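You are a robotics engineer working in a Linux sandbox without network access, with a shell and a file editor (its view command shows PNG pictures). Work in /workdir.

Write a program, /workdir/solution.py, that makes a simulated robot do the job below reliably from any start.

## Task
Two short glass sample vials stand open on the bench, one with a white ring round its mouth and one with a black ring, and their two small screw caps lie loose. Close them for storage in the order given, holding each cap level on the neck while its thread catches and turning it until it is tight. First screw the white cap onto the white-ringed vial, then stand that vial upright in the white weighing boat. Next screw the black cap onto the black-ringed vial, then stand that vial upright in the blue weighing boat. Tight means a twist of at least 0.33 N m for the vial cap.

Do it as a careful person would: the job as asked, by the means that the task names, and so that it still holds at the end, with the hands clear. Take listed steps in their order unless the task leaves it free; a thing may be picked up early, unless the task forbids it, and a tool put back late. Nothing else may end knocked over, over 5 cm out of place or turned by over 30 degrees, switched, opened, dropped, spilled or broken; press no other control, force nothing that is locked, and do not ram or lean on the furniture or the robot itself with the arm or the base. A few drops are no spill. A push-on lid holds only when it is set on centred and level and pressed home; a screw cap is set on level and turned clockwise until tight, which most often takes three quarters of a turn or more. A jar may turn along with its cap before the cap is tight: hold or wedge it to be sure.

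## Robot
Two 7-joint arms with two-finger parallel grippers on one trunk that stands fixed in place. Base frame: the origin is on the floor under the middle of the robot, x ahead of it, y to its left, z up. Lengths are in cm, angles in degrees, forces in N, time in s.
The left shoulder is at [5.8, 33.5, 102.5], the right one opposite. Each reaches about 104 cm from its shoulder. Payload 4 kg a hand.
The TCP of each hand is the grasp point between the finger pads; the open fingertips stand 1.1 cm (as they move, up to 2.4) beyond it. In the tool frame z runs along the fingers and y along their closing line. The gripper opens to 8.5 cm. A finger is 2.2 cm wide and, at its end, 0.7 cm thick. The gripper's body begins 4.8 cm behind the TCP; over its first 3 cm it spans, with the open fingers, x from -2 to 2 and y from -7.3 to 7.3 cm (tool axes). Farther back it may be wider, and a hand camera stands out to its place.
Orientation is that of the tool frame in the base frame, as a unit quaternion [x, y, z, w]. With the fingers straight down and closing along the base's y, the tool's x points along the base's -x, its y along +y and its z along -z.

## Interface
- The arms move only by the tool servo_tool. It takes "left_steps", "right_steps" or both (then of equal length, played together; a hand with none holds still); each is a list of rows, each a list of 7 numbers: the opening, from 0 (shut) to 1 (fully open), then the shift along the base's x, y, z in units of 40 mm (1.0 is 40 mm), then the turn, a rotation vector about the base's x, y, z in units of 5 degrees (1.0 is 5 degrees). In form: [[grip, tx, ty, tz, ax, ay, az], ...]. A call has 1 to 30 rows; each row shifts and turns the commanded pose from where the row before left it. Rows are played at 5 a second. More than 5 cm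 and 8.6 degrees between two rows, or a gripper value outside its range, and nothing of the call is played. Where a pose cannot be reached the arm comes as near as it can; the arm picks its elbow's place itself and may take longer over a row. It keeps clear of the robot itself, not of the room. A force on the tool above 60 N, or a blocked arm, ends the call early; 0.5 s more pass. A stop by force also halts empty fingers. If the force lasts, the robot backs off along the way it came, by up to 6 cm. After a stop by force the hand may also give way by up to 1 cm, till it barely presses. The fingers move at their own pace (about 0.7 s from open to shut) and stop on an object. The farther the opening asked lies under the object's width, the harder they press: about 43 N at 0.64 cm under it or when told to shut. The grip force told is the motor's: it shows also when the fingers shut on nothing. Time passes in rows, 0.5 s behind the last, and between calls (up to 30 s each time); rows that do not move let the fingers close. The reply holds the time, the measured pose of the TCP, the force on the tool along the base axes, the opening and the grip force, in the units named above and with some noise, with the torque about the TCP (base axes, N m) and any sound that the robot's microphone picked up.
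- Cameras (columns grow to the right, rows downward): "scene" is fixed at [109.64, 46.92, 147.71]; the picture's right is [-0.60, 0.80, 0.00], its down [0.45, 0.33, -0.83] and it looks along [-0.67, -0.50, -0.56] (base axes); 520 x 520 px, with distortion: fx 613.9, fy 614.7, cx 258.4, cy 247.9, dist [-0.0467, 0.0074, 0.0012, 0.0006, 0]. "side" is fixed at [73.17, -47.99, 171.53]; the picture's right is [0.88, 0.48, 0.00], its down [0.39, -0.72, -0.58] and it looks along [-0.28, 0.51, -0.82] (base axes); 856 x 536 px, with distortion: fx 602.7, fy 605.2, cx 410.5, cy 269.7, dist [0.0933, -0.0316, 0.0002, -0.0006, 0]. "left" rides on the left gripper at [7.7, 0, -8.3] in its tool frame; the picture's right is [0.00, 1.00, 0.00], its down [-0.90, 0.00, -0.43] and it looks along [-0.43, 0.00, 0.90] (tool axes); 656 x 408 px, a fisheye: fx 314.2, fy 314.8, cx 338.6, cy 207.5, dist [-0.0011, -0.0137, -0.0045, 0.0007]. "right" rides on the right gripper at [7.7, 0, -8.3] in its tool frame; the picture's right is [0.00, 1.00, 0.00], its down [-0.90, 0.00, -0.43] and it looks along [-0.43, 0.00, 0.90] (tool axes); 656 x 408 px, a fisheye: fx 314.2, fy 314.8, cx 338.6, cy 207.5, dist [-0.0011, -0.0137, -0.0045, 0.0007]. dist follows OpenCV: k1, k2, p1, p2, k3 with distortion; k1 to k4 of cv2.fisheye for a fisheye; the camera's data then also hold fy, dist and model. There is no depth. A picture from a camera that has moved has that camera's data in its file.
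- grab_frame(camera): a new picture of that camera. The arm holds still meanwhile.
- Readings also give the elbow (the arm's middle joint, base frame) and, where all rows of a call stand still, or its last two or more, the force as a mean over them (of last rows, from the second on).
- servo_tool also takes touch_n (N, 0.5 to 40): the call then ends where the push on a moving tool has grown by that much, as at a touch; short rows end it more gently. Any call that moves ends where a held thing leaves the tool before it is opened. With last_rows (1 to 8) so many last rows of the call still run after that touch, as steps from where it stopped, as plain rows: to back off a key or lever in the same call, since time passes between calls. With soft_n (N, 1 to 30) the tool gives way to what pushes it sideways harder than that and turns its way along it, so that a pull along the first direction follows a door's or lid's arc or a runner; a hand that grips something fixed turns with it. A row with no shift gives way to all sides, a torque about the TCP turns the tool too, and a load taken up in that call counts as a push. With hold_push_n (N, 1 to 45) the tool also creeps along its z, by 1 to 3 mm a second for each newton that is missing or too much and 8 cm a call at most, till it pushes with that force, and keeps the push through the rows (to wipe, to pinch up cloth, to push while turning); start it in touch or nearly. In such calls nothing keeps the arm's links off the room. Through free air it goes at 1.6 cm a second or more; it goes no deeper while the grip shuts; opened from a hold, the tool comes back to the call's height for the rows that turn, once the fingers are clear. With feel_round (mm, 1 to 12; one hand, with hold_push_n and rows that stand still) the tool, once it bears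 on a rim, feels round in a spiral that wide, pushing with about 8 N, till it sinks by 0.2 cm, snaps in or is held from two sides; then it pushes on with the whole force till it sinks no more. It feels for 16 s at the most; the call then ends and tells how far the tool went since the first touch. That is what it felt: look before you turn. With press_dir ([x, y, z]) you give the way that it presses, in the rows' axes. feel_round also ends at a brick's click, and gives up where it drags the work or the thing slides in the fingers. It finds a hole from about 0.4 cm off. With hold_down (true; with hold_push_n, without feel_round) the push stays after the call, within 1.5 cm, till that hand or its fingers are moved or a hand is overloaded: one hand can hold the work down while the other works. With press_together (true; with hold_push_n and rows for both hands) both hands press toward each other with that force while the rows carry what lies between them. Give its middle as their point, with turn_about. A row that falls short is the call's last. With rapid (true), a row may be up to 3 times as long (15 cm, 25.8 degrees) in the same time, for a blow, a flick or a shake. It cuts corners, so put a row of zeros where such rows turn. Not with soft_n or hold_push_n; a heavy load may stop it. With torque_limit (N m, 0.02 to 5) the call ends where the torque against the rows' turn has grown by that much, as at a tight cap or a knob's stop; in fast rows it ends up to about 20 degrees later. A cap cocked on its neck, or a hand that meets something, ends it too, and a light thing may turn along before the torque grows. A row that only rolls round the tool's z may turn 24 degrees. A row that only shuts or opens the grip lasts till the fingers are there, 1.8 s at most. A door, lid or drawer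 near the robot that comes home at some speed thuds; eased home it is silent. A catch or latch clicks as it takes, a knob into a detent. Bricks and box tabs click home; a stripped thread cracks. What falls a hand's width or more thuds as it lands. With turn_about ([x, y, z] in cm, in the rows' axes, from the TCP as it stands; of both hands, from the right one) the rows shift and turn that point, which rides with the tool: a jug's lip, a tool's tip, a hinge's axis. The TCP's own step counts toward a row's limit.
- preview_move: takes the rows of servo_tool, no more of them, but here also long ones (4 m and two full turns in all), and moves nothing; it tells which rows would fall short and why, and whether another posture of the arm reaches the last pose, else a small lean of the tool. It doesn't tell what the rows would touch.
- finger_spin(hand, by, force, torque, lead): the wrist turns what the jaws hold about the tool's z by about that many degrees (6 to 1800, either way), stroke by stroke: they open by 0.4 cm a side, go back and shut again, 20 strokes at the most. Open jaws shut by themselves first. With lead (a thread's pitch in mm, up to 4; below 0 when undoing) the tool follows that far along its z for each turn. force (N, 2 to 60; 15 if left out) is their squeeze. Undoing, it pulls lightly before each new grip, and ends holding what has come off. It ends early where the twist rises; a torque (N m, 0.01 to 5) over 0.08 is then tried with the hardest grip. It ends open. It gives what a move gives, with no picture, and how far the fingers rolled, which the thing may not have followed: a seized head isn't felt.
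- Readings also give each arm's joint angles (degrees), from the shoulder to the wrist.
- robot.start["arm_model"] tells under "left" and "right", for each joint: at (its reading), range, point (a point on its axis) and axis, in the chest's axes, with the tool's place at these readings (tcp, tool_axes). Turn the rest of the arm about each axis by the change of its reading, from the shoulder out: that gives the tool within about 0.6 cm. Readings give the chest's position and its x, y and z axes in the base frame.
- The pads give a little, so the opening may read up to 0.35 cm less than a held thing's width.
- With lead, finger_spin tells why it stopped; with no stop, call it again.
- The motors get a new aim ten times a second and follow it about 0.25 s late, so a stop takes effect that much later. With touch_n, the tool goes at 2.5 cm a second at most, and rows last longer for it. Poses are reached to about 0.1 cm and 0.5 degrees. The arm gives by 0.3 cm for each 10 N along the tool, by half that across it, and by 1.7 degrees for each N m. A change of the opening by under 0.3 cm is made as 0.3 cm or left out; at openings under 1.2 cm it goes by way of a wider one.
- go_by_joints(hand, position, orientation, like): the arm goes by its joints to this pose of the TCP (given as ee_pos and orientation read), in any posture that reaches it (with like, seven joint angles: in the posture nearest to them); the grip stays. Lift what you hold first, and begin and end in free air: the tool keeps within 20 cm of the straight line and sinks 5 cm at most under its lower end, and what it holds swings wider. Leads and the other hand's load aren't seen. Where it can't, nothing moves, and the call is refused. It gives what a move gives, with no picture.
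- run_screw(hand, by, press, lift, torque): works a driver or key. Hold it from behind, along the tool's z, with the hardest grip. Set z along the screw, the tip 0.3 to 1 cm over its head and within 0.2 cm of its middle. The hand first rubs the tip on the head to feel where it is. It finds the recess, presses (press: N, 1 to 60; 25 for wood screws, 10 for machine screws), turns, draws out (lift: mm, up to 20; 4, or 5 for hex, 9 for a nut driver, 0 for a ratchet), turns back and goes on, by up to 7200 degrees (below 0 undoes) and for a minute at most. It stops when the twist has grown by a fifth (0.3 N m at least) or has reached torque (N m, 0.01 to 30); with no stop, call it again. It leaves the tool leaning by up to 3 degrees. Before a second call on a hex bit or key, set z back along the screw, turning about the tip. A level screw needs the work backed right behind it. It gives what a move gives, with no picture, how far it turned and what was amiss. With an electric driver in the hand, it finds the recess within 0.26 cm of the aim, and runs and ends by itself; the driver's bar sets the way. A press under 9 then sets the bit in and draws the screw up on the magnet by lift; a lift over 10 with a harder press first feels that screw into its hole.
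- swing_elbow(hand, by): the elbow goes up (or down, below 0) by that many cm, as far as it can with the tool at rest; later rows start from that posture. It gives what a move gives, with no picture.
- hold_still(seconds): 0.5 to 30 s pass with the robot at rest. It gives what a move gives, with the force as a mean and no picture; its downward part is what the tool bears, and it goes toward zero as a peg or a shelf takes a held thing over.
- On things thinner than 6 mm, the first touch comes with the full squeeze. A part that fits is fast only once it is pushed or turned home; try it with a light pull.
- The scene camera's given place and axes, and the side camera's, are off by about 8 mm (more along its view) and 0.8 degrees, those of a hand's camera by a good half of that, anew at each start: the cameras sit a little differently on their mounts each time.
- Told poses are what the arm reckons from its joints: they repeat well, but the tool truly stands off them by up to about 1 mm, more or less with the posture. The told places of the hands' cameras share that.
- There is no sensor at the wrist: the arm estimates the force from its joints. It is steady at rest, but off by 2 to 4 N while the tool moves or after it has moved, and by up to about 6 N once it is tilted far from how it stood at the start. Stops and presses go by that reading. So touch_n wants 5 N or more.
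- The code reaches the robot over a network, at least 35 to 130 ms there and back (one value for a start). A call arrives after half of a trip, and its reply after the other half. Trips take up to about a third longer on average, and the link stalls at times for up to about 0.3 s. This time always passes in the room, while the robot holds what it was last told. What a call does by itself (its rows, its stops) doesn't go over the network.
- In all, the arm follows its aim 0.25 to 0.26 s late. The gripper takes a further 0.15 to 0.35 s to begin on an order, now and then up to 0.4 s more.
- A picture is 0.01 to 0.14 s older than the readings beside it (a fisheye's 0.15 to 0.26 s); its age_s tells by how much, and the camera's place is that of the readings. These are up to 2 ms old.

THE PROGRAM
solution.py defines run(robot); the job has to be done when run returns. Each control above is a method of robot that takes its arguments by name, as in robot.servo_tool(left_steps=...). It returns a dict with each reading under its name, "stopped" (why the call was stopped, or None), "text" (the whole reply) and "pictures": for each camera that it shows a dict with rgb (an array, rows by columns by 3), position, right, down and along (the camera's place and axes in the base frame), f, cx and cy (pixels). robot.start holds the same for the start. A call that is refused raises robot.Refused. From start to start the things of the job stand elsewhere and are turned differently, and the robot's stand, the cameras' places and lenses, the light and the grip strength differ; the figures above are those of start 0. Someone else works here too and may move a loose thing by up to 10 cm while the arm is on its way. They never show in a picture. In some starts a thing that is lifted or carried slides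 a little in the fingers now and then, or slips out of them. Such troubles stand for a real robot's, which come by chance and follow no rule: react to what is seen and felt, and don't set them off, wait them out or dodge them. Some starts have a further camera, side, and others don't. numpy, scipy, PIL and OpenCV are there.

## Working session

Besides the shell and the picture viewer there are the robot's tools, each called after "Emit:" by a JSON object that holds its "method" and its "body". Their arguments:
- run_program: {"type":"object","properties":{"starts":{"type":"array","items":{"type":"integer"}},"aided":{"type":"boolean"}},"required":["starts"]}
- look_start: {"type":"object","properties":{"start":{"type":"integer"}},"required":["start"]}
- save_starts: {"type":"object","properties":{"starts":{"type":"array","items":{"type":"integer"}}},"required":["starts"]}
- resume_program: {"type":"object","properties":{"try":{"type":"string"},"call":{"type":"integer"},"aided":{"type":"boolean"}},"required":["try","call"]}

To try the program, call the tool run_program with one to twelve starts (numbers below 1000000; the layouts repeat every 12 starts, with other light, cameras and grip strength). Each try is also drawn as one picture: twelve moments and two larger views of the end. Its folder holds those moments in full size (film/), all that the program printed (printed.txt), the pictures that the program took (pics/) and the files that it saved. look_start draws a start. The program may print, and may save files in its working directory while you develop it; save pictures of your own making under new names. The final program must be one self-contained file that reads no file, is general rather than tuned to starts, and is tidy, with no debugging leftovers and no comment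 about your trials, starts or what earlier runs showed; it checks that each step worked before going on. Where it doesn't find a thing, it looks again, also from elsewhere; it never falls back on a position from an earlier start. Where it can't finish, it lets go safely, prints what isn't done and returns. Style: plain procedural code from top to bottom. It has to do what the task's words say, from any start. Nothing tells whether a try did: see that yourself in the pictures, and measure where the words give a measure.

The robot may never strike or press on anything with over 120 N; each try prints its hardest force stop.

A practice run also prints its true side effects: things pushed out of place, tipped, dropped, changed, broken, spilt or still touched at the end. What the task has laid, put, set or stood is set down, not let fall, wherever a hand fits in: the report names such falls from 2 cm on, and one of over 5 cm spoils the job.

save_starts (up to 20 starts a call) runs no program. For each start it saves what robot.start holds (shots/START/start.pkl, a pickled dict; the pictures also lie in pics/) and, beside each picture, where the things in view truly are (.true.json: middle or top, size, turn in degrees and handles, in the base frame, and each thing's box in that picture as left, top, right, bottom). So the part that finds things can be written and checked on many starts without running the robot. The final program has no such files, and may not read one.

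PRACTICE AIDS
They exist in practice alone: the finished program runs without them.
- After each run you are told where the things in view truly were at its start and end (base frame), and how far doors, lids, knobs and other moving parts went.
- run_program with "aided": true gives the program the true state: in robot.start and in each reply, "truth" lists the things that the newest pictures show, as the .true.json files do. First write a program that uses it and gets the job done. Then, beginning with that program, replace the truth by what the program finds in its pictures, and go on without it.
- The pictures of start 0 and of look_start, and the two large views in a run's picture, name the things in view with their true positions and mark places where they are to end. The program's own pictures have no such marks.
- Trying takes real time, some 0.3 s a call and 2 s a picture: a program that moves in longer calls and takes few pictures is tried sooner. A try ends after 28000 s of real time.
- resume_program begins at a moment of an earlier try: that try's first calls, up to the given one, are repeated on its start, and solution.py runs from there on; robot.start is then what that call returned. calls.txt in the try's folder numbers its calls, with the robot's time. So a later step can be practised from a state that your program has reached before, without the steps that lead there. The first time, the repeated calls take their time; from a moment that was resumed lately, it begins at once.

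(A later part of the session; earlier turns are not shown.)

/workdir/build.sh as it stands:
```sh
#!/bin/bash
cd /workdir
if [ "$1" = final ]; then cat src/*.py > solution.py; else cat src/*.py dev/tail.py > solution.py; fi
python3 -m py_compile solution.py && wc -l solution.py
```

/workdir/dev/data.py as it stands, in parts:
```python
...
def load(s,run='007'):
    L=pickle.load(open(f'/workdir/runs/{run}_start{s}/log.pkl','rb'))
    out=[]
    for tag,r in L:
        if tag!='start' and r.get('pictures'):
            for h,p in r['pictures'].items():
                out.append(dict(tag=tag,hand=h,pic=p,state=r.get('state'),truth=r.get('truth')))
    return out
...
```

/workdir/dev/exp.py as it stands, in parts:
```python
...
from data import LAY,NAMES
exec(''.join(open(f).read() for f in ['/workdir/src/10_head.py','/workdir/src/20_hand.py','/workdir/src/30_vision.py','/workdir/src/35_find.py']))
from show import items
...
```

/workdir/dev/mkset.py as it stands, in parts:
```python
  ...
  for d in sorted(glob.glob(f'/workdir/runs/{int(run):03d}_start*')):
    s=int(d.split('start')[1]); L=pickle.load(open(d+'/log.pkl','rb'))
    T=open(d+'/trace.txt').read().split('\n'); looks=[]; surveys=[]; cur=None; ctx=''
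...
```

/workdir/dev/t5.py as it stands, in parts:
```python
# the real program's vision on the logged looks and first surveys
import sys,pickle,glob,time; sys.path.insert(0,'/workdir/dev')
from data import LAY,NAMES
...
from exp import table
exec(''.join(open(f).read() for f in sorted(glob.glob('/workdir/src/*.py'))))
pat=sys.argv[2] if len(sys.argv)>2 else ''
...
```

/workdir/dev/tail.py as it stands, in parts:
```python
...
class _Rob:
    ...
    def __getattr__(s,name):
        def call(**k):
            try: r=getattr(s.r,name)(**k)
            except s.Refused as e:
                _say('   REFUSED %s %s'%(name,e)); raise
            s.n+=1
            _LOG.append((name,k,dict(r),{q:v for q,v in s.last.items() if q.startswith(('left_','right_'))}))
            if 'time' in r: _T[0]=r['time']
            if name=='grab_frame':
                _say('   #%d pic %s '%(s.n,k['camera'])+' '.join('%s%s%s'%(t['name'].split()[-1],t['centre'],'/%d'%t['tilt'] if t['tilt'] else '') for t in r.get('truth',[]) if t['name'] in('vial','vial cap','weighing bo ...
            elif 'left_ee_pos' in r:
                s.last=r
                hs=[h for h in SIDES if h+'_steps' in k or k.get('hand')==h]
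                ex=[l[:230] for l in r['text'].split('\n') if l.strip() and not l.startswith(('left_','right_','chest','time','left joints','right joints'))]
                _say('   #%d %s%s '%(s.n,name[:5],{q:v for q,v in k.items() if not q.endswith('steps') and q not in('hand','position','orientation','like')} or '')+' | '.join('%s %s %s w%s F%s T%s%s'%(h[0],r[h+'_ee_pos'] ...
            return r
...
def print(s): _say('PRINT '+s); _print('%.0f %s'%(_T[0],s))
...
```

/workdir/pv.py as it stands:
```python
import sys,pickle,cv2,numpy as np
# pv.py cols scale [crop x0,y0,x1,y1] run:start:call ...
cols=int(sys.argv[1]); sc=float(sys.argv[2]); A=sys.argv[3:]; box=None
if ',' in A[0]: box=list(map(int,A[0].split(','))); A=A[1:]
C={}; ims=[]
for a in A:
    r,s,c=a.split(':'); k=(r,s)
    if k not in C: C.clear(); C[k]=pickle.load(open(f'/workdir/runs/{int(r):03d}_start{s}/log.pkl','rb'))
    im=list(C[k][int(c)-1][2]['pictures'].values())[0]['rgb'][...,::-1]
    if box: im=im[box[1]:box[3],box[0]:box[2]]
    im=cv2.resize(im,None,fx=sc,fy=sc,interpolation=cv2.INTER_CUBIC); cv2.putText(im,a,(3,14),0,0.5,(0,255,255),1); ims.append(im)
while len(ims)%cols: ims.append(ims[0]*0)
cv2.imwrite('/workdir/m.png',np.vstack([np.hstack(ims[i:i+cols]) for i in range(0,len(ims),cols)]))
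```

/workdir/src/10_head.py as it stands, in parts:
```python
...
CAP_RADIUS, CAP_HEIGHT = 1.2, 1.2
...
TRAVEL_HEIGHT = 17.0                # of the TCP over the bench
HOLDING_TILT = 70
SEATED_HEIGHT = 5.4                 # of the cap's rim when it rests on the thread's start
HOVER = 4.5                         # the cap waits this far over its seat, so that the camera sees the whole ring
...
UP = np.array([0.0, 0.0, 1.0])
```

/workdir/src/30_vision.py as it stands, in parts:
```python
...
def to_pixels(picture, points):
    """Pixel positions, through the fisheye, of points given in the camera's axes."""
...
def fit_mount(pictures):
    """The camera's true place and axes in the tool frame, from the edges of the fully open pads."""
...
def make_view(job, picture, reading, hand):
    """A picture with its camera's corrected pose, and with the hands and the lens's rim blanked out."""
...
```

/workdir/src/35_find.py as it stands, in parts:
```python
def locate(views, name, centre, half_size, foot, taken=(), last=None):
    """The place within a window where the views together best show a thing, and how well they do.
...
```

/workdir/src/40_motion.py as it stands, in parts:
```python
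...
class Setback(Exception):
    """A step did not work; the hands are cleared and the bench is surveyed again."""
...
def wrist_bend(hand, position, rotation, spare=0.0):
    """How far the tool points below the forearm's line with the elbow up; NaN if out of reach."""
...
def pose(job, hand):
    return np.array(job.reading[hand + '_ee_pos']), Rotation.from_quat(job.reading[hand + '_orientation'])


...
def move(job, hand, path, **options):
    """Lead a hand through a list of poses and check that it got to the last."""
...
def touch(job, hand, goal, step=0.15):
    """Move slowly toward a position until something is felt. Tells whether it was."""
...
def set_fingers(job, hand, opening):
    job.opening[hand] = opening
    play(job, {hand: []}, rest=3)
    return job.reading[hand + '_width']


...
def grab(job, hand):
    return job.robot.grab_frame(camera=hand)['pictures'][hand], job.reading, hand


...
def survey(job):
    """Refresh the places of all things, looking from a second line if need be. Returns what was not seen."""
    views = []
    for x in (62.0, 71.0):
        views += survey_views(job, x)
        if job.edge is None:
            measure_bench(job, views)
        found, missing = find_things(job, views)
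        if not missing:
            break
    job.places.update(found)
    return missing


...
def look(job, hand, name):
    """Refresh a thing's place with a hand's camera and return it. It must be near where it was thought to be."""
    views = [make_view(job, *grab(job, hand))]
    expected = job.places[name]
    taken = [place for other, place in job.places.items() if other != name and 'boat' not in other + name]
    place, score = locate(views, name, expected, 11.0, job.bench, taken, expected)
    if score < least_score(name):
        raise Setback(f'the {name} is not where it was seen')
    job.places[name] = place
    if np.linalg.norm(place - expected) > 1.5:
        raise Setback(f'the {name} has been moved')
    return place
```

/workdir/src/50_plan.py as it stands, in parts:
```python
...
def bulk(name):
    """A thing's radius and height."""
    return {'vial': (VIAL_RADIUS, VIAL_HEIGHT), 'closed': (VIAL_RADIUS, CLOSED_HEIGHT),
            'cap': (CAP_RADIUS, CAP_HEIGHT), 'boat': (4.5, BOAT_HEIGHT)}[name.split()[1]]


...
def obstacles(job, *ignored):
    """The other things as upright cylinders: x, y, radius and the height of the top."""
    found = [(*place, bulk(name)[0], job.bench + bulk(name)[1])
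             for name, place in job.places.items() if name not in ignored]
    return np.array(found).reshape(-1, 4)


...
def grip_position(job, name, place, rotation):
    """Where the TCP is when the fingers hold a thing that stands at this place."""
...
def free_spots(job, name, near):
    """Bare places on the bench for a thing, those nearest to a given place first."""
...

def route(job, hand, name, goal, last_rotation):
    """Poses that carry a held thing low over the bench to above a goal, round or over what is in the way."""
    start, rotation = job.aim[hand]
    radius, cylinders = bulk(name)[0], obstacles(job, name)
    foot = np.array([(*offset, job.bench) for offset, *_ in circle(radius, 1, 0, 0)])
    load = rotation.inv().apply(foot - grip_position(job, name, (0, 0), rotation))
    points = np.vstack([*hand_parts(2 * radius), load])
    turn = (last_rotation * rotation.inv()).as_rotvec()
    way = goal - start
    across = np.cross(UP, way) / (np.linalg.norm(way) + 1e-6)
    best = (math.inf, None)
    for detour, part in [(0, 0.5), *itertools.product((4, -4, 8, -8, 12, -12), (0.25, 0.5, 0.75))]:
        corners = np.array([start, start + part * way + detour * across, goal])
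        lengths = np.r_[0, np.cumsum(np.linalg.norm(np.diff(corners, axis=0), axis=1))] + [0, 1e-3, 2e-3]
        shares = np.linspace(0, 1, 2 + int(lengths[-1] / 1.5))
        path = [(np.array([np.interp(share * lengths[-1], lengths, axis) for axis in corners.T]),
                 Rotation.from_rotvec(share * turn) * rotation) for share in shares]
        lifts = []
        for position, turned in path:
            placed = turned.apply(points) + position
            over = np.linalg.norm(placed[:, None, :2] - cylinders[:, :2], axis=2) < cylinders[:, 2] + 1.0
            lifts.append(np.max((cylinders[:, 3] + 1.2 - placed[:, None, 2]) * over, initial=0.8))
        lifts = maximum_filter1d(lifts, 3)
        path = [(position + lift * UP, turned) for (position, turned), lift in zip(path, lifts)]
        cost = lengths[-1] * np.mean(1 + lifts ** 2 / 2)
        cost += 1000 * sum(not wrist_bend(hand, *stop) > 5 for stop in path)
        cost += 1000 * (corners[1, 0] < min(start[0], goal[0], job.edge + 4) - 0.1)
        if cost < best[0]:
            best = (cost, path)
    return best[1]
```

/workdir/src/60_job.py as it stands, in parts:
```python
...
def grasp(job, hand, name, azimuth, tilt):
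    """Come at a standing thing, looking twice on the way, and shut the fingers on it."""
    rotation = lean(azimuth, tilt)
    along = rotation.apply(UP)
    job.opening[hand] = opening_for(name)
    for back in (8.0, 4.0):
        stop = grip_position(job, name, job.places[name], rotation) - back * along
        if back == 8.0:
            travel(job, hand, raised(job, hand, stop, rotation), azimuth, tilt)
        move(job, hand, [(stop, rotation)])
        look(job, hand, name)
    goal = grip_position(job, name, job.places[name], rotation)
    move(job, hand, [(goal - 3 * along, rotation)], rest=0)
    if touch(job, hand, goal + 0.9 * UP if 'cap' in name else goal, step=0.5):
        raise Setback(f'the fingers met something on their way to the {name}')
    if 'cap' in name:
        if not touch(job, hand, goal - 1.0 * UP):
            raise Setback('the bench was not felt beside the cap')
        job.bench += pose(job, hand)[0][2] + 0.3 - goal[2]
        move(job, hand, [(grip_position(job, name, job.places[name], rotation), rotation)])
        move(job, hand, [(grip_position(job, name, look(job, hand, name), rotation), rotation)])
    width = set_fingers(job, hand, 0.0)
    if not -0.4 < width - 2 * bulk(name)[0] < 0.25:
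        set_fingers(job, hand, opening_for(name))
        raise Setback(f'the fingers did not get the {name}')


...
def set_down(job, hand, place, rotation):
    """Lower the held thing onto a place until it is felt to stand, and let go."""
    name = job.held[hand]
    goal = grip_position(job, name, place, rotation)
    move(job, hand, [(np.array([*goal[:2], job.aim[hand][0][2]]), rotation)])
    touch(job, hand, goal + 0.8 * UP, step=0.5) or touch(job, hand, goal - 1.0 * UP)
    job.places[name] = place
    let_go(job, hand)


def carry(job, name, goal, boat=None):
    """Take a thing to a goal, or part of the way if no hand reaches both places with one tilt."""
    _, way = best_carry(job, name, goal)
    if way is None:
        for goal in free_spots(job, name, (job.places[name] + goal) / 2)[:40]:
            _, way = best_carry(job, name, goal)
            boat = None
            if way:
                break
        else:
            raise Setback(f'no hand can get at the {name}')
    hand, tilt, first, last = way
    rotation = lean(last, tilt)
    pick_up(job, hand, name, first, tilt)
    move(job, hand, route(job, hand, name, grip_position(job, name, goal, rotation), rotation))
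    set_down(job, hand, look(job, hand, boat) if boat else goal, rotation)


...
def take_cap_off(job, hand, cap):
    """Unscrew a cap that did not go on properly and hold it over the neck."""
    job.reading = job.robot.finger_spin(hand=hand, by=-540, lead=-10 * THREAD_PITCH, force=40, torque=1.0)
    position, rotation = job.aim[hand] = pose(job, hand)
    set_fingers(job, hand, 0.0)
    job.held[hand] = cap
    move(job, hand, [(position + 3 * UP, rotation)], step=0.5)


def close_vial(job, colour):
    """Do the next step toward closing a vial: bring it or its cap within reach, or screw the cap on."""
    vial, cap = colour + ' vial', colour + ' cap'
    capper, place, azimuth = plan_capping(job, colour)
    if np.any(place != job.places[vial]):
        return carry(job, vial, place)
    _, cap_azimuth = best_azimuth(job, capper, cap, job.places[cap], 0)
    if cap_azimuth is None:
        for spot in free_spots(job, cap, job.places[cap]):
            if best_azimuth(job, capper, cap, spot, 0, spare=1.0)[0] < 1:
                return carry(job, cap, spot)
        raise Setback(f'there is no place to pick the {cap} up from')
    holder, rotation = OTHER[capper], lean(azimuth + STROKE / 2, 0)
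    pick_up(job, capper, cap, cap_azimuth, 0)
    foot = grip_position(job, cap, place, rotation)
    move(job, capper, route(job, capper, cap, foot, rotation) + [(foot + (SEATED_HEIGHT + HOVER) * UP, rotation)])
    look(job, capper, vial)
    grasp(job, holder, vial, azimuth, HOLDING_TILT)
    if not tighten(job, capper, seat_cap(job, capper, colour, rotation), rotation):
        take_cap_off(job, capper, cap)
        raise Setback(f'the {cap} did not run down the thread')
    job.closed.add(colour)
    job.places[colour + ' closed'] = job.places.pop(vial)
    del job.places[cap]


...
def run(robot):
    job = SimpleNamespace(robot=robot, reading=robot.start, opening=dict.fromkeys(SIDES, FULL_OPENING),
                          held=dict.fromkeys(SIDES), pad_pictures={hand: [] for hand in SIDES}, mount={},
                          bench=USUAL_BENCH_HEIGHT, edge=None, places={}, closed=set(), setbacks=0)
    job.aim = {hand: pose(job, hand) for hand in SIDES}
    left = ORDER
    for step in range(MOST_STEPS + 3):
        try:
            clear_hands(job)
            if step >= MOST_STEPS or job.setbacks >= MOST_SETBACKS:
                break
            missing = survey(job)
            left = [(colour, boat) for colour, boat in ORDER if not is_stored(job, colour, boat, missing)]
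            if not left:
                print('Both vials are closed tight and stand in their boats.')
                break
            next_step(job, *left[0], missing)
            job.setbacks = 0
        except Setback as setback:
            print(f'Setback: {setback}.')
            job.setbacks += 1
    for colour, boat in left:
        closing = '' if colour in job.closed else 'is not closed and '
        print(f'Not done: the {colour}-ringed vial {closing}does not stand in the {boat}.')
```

```bash
cd /workdir && cat dev/t5.py | head -40; cat > dev/held.py <<'E'
# apparent offset of the held thing in hand pictures
import sys,pickle,glob,numpy as np
sys.path.insert(0,'/workdir')
src=''.join(open(f).read() for f in sorted(glob.glob('/workdir/src/*.py')))
exec(src)
for d in sorted(sum([glob.glob(f'/workdir/runs/{int(a):03d}_start*') for a in sys.argv[1:]],[]),key=lambda x:int(x.split('start')[1])):
    s=int(d.split('start')[1]); L=pickle.load(open(d+'/log.pkl','rb'))
    job=SimpleNamespace(bench=86.0,mount={}); pads={'left':[],'right':[]}; out=[]
    for i,(n,k,r,last) in enumerate(L):
        if n!='grab_frame': continue
        h=k['camera']; pic=r['pictures'][h]
        if last[h+'_width']>8.4:
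            if len(pads[h])<3:
                pads[h].append(pic)
                if len(pads[h])==3: job.mount[h]=fit_mount(pads[h])
            continue
        if last[h+'_width']>3: continue
        pos=np.array(last[h+'_ee_pos']); rot=Rotation.from_quat(last[h+'_orientation'])
        kind='cap' if last[h+'_width']<2.5 else 'closed'
        view=make_view(job,pic,last,h)
        foot=pos-grip_position(job,'white '+kind,(0,0),rot)+job.bench*UP
        res=[(locate([view],c+' '+kind,foot[:2],1.5,foot[2]),c) for c in('white','black')]
        tr=[t for t in r.get('truth',[]) if t['name']==('vial cap') and np.linalg.norm(np.array(t['centre'])-pos)<4]
        u=(pic['rgb'][int(to_pixels(pic,(foot+bulk('a '+kind)[1]*UP-view.origin)@view.axes.T)[1]),int(pic['cx'])]).mean()
        (p,sc),c=res[0] if u>90 else res[1]
        off=rot.inv().apply([*(p-foot[:2]),0])
        out.append(f"#{i+1}{c[0]}{kind[:2]} {off[0]:.2f},{off[1]:.2f} s{sc:.2f}".replace('0.','.'))
    print(s,' | '.join(out),flush=True)
E
python3 dev/held.py 9 10
```

```text
# the real program's vision on the logged looks and first surveys
import sys,pickle,glob,time; sys.path.insert(0,'/workdir/dev')
from data import LAY,NAMES
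from show import items
from exp import table
exec(''.join(open(f).read() for f in sorted(glob.glob('/workdir/src/*.py'))))
pat=sys.argv[2] if len(sys.argv)>2 else ''
if 's' in sys.argv[1]:
  for f in sorted(glob.glob(f'/workdir/set/S{pat}*.pkl')):
    D=pickle.load(open(f,'rb')); s=int(f.split('_')[1][:-4]); sh=D['surveys'][0]['shots'][:6]; t=time.time()
    job=SimpleNamespace(bench=88.,edge=None,places={},closed=set(),mount={h:fit_mount([e['pic'] for e in sh if e['hand']==h]) for h in SIDES})
    V=[make_view(job,e['pic'],e['reading'],e['hand']) for e in sh]; measure_bench(job,V); F,m=find_things(job,V)
    print(s,'%.2f %.1f'%(job.bench,job.edge),m,' '.join('%.2f'%np.linalg.norm(F[n]-LAY[s%12][NAMES.index(n)]) for n in F),'%.0fs'%(time.time()-t))
if 'l' in sys.argv[1]:
    G={}
    for e in items(f'L{pat}*'):
        job=SimpleNamespace(bench=86.,mount={e['hand']:e['mount']}); n=e['name']; c=e['c']
        v=make_view(job,e['pic'],e['reading'],e['hand'])
        p,s=locate([v],n,c+[.31,-.2],1.5,86.)
        others=[np.array(q['centre'][:2]) for q in e['truth'] if q['name']!='weighing boat' and 'boat' not in n]+[c]
        s2=locate([v],n,c,11,86.,others)[1]
        ray=c-v.origin[:2]; ray/=np.linalg.norm(ray)
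        G.setdefault((n,e['ctx']),[]).append((np.linalg.norm(p-c),s,s2,(p-c)@ray,e['id']))
    table(G)
12 #27wca -1.06,.45 s.18 | #36wca -.67,.79 s.14 | #130wcl 2.17,1.11 s.23
13 #59wca -1.12,.68 s.14 | #68wca -.96,.79 s.20 | #162wcl 1.72,.29 s.23 | #255bca .99,-.07 s.16 | #264bca 1.01,-.02 s.23 | #363bcl 1.43,.70 s.05
14 #87wca 1.63,.34 s.24 | #96wca 1.60,.35 s.23 | #189wcl 1.44,-.43 s.27 | #282bca 1.06,.08 s.20 | #291bca -.03,-.06 s.29 | #391bcl .04,-.15 s.16
15 #87wca .03,-.08 s.38 | #96wca 1.81,-.07 s.30 | #185wcl 1.50,-.64 s.15 | #231bca 1.06,-.35 s.19 | #240bca -.03,.01 s.35
16 #87wca -.00,.00 s.32 | #96wca -.00,.00 s.31
17 #55wca .06,-.11 s.37
18 
19 #87bca .76,-.52 s.08 | #96bca .66,-.29 s.18 | #186wcl .73,.13 s.26 | #251bca .95,.17 s.21 | #260bca .03,-.03 s.42 | #350bcl -.00,-.12 s.23
20 #27wca -.00,-.00 s.43 | #36wca -.02,.02 s.47
21 #81wca .03,-.01 s.31 | #90wca 1.84,.47 s.25 | #196wcl 1.29,.53 s.17 | #225wcl 1.37,.47 s.19
22 #27wca -.27,.01 s.23 | #36wca -.30,.05 s.35 | #133wcl 1.77,.06 s.14 | #166bca .84,.17 s.22 | #175bca -.05,-.08 s.29 | #243bca -.00,-.00 s.28 | #296bca -1.21,.09 s.24
23 #27wca .05,-.07 s.35 | #36wca .05,-.07 s.42 | #128wcl -.37,-.43 s.11 | #193bca 1.09,-.06 s.22 | #202bca .04,.21 s.30 | #303bcl -1.13,-.28 s.16
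24 #29wca -1.06,.57 s.16 | #39wca -1.27,.47 s.16 | #136wcl 1.91,.38 s.18 | #169bca .24,.30 s.19 | #179bca -.05,-.05 s.23 | #283bcl .07,.12 s.18
25 #61wca -.73,.61 s.14 | #71wca -1.30,.24 s.15 | #174wcl .65,.95 s.16 | #267bca .07,.01 s.37 | #277bca .51,-.81 s.15 | #380bcl 1.47,.76 s.04
26 #89wca .02,-.04 s.37 | #99wca -.01,-.03 s.50 | #194wcl 1.15,-.45 s.21 | #287bca .24,.34 s.17 | #297bca .06,-.34 s.17 | #392bcl -.04,.39 s.14
27 #89wca .04,-.05 s.29 | #99wca 1.01,.33 s.17 | #193wcl 1.74,-.25 s.22
28 #89wca -.12,.01 s.29 | #99wca 1.23,.35 s.07 | #194bcl .50,-.53 s.12 | #259bca -1.28,-.04 s.21 | #269bca -1.28,-.04 s.22 | #275bca -1.38,-.07 s.23 | #380bcl 1.75,.43 s.14
29 #58wca -.03,-.09 s.41 | #68wca -1.05,.56 s.19 | #173wcl .95,-.45 s.11 | #206bca -.12,.04 s.37 | #216bca -1.03,-.64 s.16 | #321bcl .03,.08 s.21
30 #89wca .07,-.06 s.39 | #99wca .08,-.03 s.44 | #203wcl 2.03,.48 s.12 | #296bca -.23,-.40 s.10 | #306bca -.11,-.41 s.20 | #410bcl .08,.04 s.19
31 #89wca -.91,.49 s.19 | #99wca -.84,.50 s.19 | #196wcl 1.02,.44 s.23 | #261bca -1.56,.05 s.22 | #271bca -1.48,-.08 s.18 | #372bcl .07,.11 s.23
32 #29wca .05,-.03 s.43 | #39wca .05,-.03 s.46 | #135wcl -.00,.00 s.19 | #168bca -.29,.08 s.32 | #178bca .65,-1.41 s.15 | #287bcl -.60,-.02 s.23
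33 #70wca .08,-.04 s.39 | #80wca .08,-.04 s.50 | #177wcl .17,.57 s.11 | #207wcl 1.30,-.26 s.19 | #250wcl .59,.53 s.17 | #280wcl 1.11,.99 s.12 | #399bca -.11,.08 s.22 | #409bca .44,-.72 s.14 | #525bcl .13,.07 s.17
34 #29wca -.57,.06 s.21 | #39wca .38,-.09 s.22 | #135wcl 1.40,.51 s.10 | #168bca -.17,.07 s.34 | #178bca .40,-.93 s.16 | #271bcl .00,.00 s.19
35 #107wca .00,-.00 s.30 | #117bca 1.00,-.52 s.11 | #209wcl 1.85,.76 s.18 | #274bca -1.65,.03 s.17 | #284bca .17,-.37 s.18 | #380bcl -.23,-.01 s.15
```

```bash
cd /workdir && python3 pv.py 6 1.6 250,190,430,370 10:34:25 10:34:29 10:34:39 10:34:135 10:34:168 10:34:178 10:33:177 10:33:207 10:31:89 10:31:99 10:31:261 10:31:372
```

```text
(no output)
```

View /workdir/m.png

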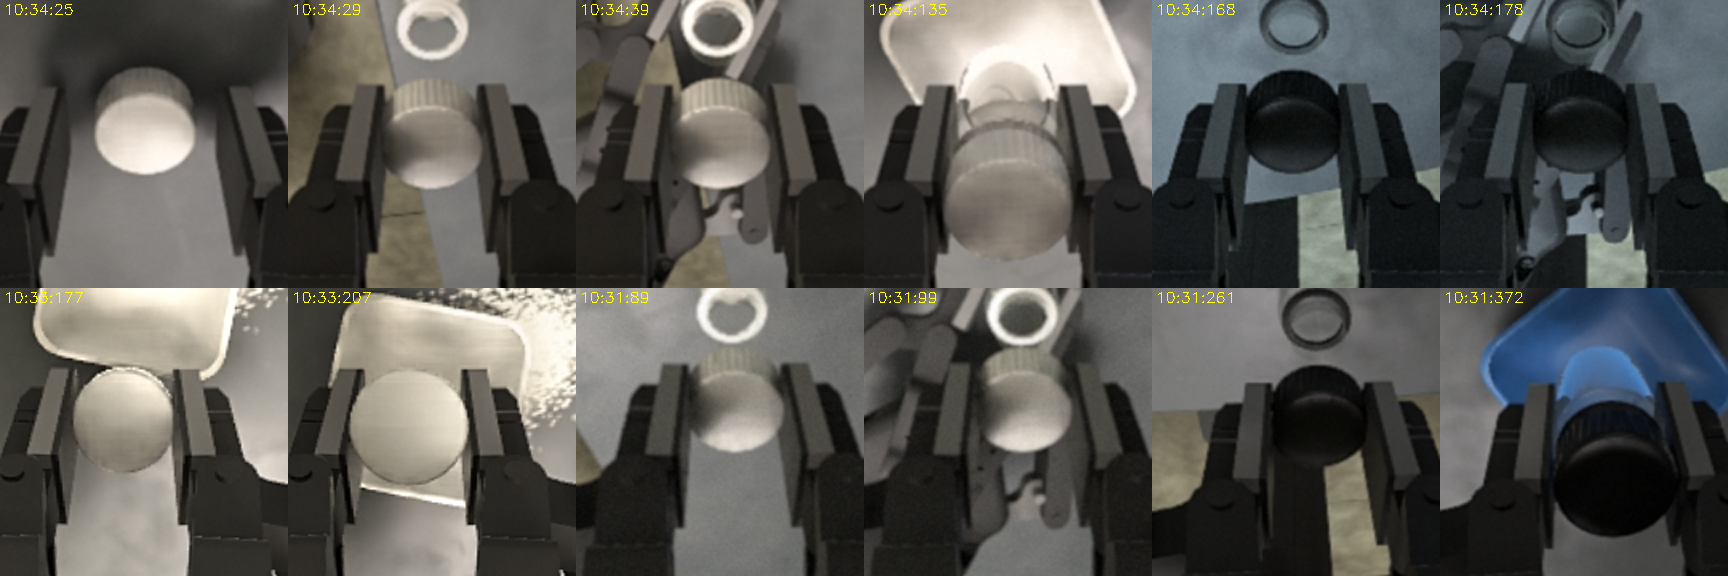

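```bash
cd /workdir && python3 - <<'E'
import pickle,numpy as np,glob,re
for run,s in ((9,16),(10,26)):
    L=pickle.load(open(f'runs/{run:03d}_start{s}/log.pkl','rb')); prev=None; t=0; rows=[]
    for i,(n,k,r,last) in enumerate(L):
        t=r.get('time',t)
        b=sorted([tuple(o['centre'][:2]) for o in r.get('truth',[]) if o['name']=='weighing boat'],key=lambda c:c[1])
        rows.append((i+1,round(t,1),n[:5],r.get('left_ee_pos'),r.get('right_ee_pos'),b))
    seen=set(rows[0][5])
    for j,row in enumerate(rows):
        new=[c for c in row[5] if all(np.hypot(c[0]-q[0],c[1]-q[1])>0.3 for q in seen)]
        if new and j>15:
            for q in rows[j-2:j+2]: print(s,*q)
            print()
        seen|=set(row[5])
E
grep -h "feel_round" runs/0{08,09,10}_start*/trace.txt | sed 's/ J\[[^]]*\]//' | cut -c1-260 | head; grep -c "seat_cap" runs/0{08,09,10}_start*/trace.txt | awk -F: '{s+=$2}END{print s}'
```

```text
16 43 95.6 servo [71.23, 18.19, 96.48] [49.99, -41.97, 109.84] [(74.8, 3.9), (62.8, 21.5)]
16 44 95.6 grab_ None None [(74.8, 3.9), (62.8, 21.5)]
16 45 96.9 servo [71.46, 18.11, 92.53] [49.99, -41.97, 109.83] [(74.8, 3.9), (68.5, 23.8)]
16 46 96.9 grab_ None None [(74.8, 3.9), (68.8, 23.9)]

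16 44 95.6 grab_ None None [(74.8, 3.9), (62.8, 21.5)]
16 45 96.9 servo [71.46, 18.11, 92.53] [49.99, -41.97, 109.83] [(74.8, 3.9), (68.5, 23.8)]
16 46 96.9 grab_ None None [(74.8, 3.9), (68.8, 23.9)]
16 47 97.7 servo [71.5, 17.99, 91.6] [50.0, -41.97, 109.83] [(74.8, 3.9), (70.1, 24.4)]

16 45 96.9 servo [71.46, 18.11, 92.53] [49.99, -41.97, 109.83] [(74.8, 3.9), (68.5, 23.8)]
16 46 96.9 grab_ None None [(74.8, 3.9), (68.8, 23.9)]
16 47 97.7 servo [71.5, 17.99, 91.6] [50.0, -41.97, 109.83] [(74.8, 3.9), (70.1, 24.4)]
16 48 99.5 servo [71.73, 17.99, 89.1] [49.99, -41.97, 109.84] [(74.8, 3.9), (70.1, 24.5)]

26 243 417.3 servo [49.99, 42.01, 109.89] [71.18, -18.08, 96.6] [(77.9, -25.6), (79.3, -9.0)]
26 244 417.3 grab_ None None [(77.9, -25.6), (79.3, -9.0)]
26 245 418.6 servo [49.99, 42.0, 109.88] [71.4, -18.03, 92.59] [(81.5, -19.7), (79.3, -9.0)]
26 246 418.6 grab_ None None [(81.5, -19.7), (79.3, -9.0)]

  84.0    #42 servo{'hold_push_n': 8, 'feel_round': 4} l [63.22,26.31,93.98] R(76,0) w2.39 F[2.3,-1.1,2.2] T0.01 !! the left tool went since the first touch: [-0.31, 0.11, -0.58] / stopped in row 5 (left hand): it sank and bears again, or is held from two side
 195.1    #115 servo{'hold_push_n': 8, 'feel_round': 4} l [67.27,14.14,94.01] R(67,1) w2.45 F[1.6,-1.2,0.7] T-0.1 !! the left tool went since the first touch: [0.0, 0.29, -0.58] / stopped in row 5 (left hand): it sank and bears again, or is held from two sides
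  77.1    #39 servo{'hold_push_n': 8, 'feel_round': 4} l [63.51,26.35,93.99] R(76,0) w2.41 F[0.0,0.0,-0.9] T0.12 oT0.3 ff33.2 !! the left tool went since the first touch: [-0.09, 0.05, -0.57] / stopped in row 5 (left hand): it sank and bears again, or is held 
 130.2    #71 servo{'hold_push_n': 8, 'feel_round': 4} l [64.8,24.96,93.99] R(75,0) w2.44 F[0.9,1.6,1.4] T-0.02 oT0.79 ff31.9 !! the left tool went since the first touch: [0.12, 0.04, -0.57] / stopped in row 5 (left hand): it sank and bears again, or is held f
 185.9    #99 servo{'hold_push_n': 8, 'feel_round': 4} l [66.92,13.84,94.02] R(68,0) w2.4 F[-0.4,0.2,2.2] T-0.15 oT-0.11 ff40.2 !! the left tool went since the first touch: [0.17, 0.16, -0.58] / stopped in row 5 (left hand): it sank and bears again, or is held
 419.3    #243 servo{'hold_push_n': 8, 'feel_round': 4} r [63.15,-21.72,93.98] R(-13,0) w2.39 F[0.0,1.8,7.2] T-0.14 oT-0.08 ff41.8 !! the right tool went since the first touch: [-0.01, -0.03, 0.0]
 440.5    #263 servo{'hold_push_n': 8, 'feel_round': 4} r [65.02,-7.06,93.9] R(-4,1) w2.4 F[1.2,0.1,0.9] T0.22 oT0.02 ff41.8 !! the right tool went since the first touch: [-0.19, 0.23, -0.58] / stopped in row 5 (right hand): it sank and bears again, or is held
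  93.8    #39 servo{'hold_push_n': 8, 'feel_round': 4} l [69.29,22.03,93.91] R(56,1) w2.45 F[2.6,1.4,6.3] T0.14 oT-0.3 ff32.8 !! the left tool went since the first touch: [-0.13, -0.09, 0.0]
 184.0    #93 servo{'hold_push_n': 8, 'feel_round': 4} l [67.27,11.84,93.94] R(67,1) w2.39 F[1.5,1.6,0.4] T-0.04 oT-0.14 ff37.6 !! the left tool went since the first touch: [0.34, 0.15, -0.57] / stopped in row 5 (left hand): it sank and bears again, or is held
  80.7    #39 servo{'hold_push_n': 8, 'feel_round': 4} l [65.43,37.31,93.93] R(80,0) w2.4 F[-1.2,-2.6,2.2] T0.06 oT-0.71 ff32.6 !! the left tool went since the first touch: [0.01, 0.18, -0.58] / stopped in row 5 (left hand): it sank and bears again, or is held
41
```

```bash
cd /workdir && python3 - <<'E'
import re
def sub(f,a,b):
    s=open('src/'+f).read(); assert s.count(a)==1,(f,a,s.count(a)); open('src/'+f,'w').write(s.replace(a,b))
sub('40_motion.py','''    job.places.update(found)
    return missing''','''    job.places = {**{name: job.places[name] for name in missing if name in job.places}, **found}
    return missing''')
sub('40_motion.py','''    job.places[name] = place
    if np.linalg.norm(place - expected) > 1.5:
        raise Setback(f'the {name} has been moved')
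    return place''','''    if np.linalg.norm(place - expected) > 1.5:
        job.places['moved ' + name.split()[1]] = place      # both places are kept clear of until the next survey
        raise Setback(f'the {name} has been moved')
    job.places[name] = place
    return place''')
sub('50_plan.py','cylinders[:, 3] + 1.2 - placed','cylinders[:, 3] + CLEARANCE - placed')
sub('10_head.py','''HOLDING_TILT = 70
''','''CLEARANCE = 2.2                     # of a carried thing over others; it may slide down in the fingers
HOLDING_TILT = 70
''')
sub('60_job.py','touch(job, hand, goal - 1.0 * UP):\n            raise','touch(job, hand, goal - 2 * UP):\n            raise')
sub('60_job.py','''    touch(job, hand, goal + 0.8 * UP, step=0.5) or touch(job, hand, goal - 1.0 * UP)
''','''    if not touch(job, hand, goal + 0.8 * UP, step=0.5):
        touch(job, hand, goal - 2 * UP)
''')
sub('60_job.py','''    move(job, hand, route(job, hand, name, grip_position(job, name, goal, rotation), rotation))
    set_down(job, hand, look(job, hand, boat) if boat else goal, rotation)
''','''    ahead = np.array([math.cos(math.radians(last)), math.sin(math.radians(last))])
    for short in (tilt / 5 + 1.5, tilt / 5) if boat else ():    # from there the fingers do not hide the boat
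        move(job, hand, route(job, hand, goal - short * ahead, rotation))
        goal = look(job, hand, boat)
    set_down(job, hand, goal, rotation)
''')
sub('60_job.py','''    """Lower the held thing onto a place until it is felt to stand, and let go."""
    name = job.held[hand]
    goal = grip_position(job, name, place, rotation)
    move(job, hand, [(np.array([*goal[:2], job.aim[hand][0][2]]), rotation)])
''','''    """Take the held thing to a place, lower it until it is felt to stand, and let go."""
    name = job.held[hand]
    goal = grip_position(job, name, place, rotation)
    move(job, hand, route(job, hand, place, rotation))
''')
sub('60_job.py','''    foot = grip_position(job, cap, place, rotation)
    move(job, capper, route(job, capper, cap, foot, rotation) + [(foot + (SEATED_HEIGHT + HOVER) * UP, rotation)])
''','''    hover = grip_position(job, cap, place, rotation) + (SEATED_HEIGHT + HOVER) * UP
    move(job, capper, route(job, capper, place, rotation) + [(hover, rotation)])
''')
sub('60_job.py','''            position, rotation = job.aim[hand]
            spots = free_spots(job, name, position[:2])
            spot = next((spot for spot in spots
                         if wrist_bend(hand, grip_position(job, name, spot, rotation) + 6 * UP, rotation) > 10), spots[0])
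            move(job, hand, route(job, hand, name, grip_position(job, name, spot, rotation), rotation))
            set_down(job, hand, spot, rotation)
''','''            rotation = job.aim[hand][1]
            spots = free_spots(job, name, job.places[name])
            reached = [wrist_bend(hand, grip_position(job, name, spot, rotation) + 6 * UP, rotation) > 10
                       for spot in spots]
            set_down(job, hand, spots[np.argmax(reached)], rotation)
''')
sub('50_plan.py','''def route(job, hand, name, goal, last_rotation):
    """Poses that carry a held thing low over the bench to above a goal, round or over what is in the way."""
    start, rotation = job.aim[hand]
    radius, cylinders = bulk(name)[0], obstacles(job, name)
''','''def route(job, hand, place, last_rotation):
    """Poses that carry the held thing low over the bench to above a place, round or over what is in the way."""
    name, (start, rotation) = job.held[hand], job.aim[hand]
    goal = grip_position(job, name, place, last_rotation)
    start = np.array([*start[:2], goal[2]])
    radius, cylinders = bulk(name)[0], obstacles(job, name)
''')
E
grep -n "route(" src/*.py dev/*.py | cut -c1-150
```

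```text
src/50_plan.py:111:def route(job, hand, place, last_rotation):
src/60_job.py:39:    move(job, hand, route(job, hand, place, rotation))
src/60_job.py:62:        move(job, hand, route(job, hand, goal - short * ahead, rotation))
src/60_job.py:131:    move(job, capper, route(job, capper, place, rotation) + [(hover, rotation)])
```

```bash
cd /workdir && python3 - <<'E'
def sub(f,a,b):
    s=open('src/'+f).read(); assert s.count(a)==1,(f,a,s.count(a)); open('src/'+f,'w').write(s.replace(a,b))
sub('60_job.py','''        set_fingers(job, hand, 0.0)
        for swung''','''        if abs(set_fingers(job, hand, 0.0) - 2 * CAP_RADIUS) > 0.25:
            raise Setback('the cap is no longer on the neck')
        for swung''')
E
./build.sh; python3 -c "import sys;print(sys.version)"
```

```text
876 solution.py
3.13.15 (main, Aug  5 2026, 12:25:43) [GCC 15.3.0]
```

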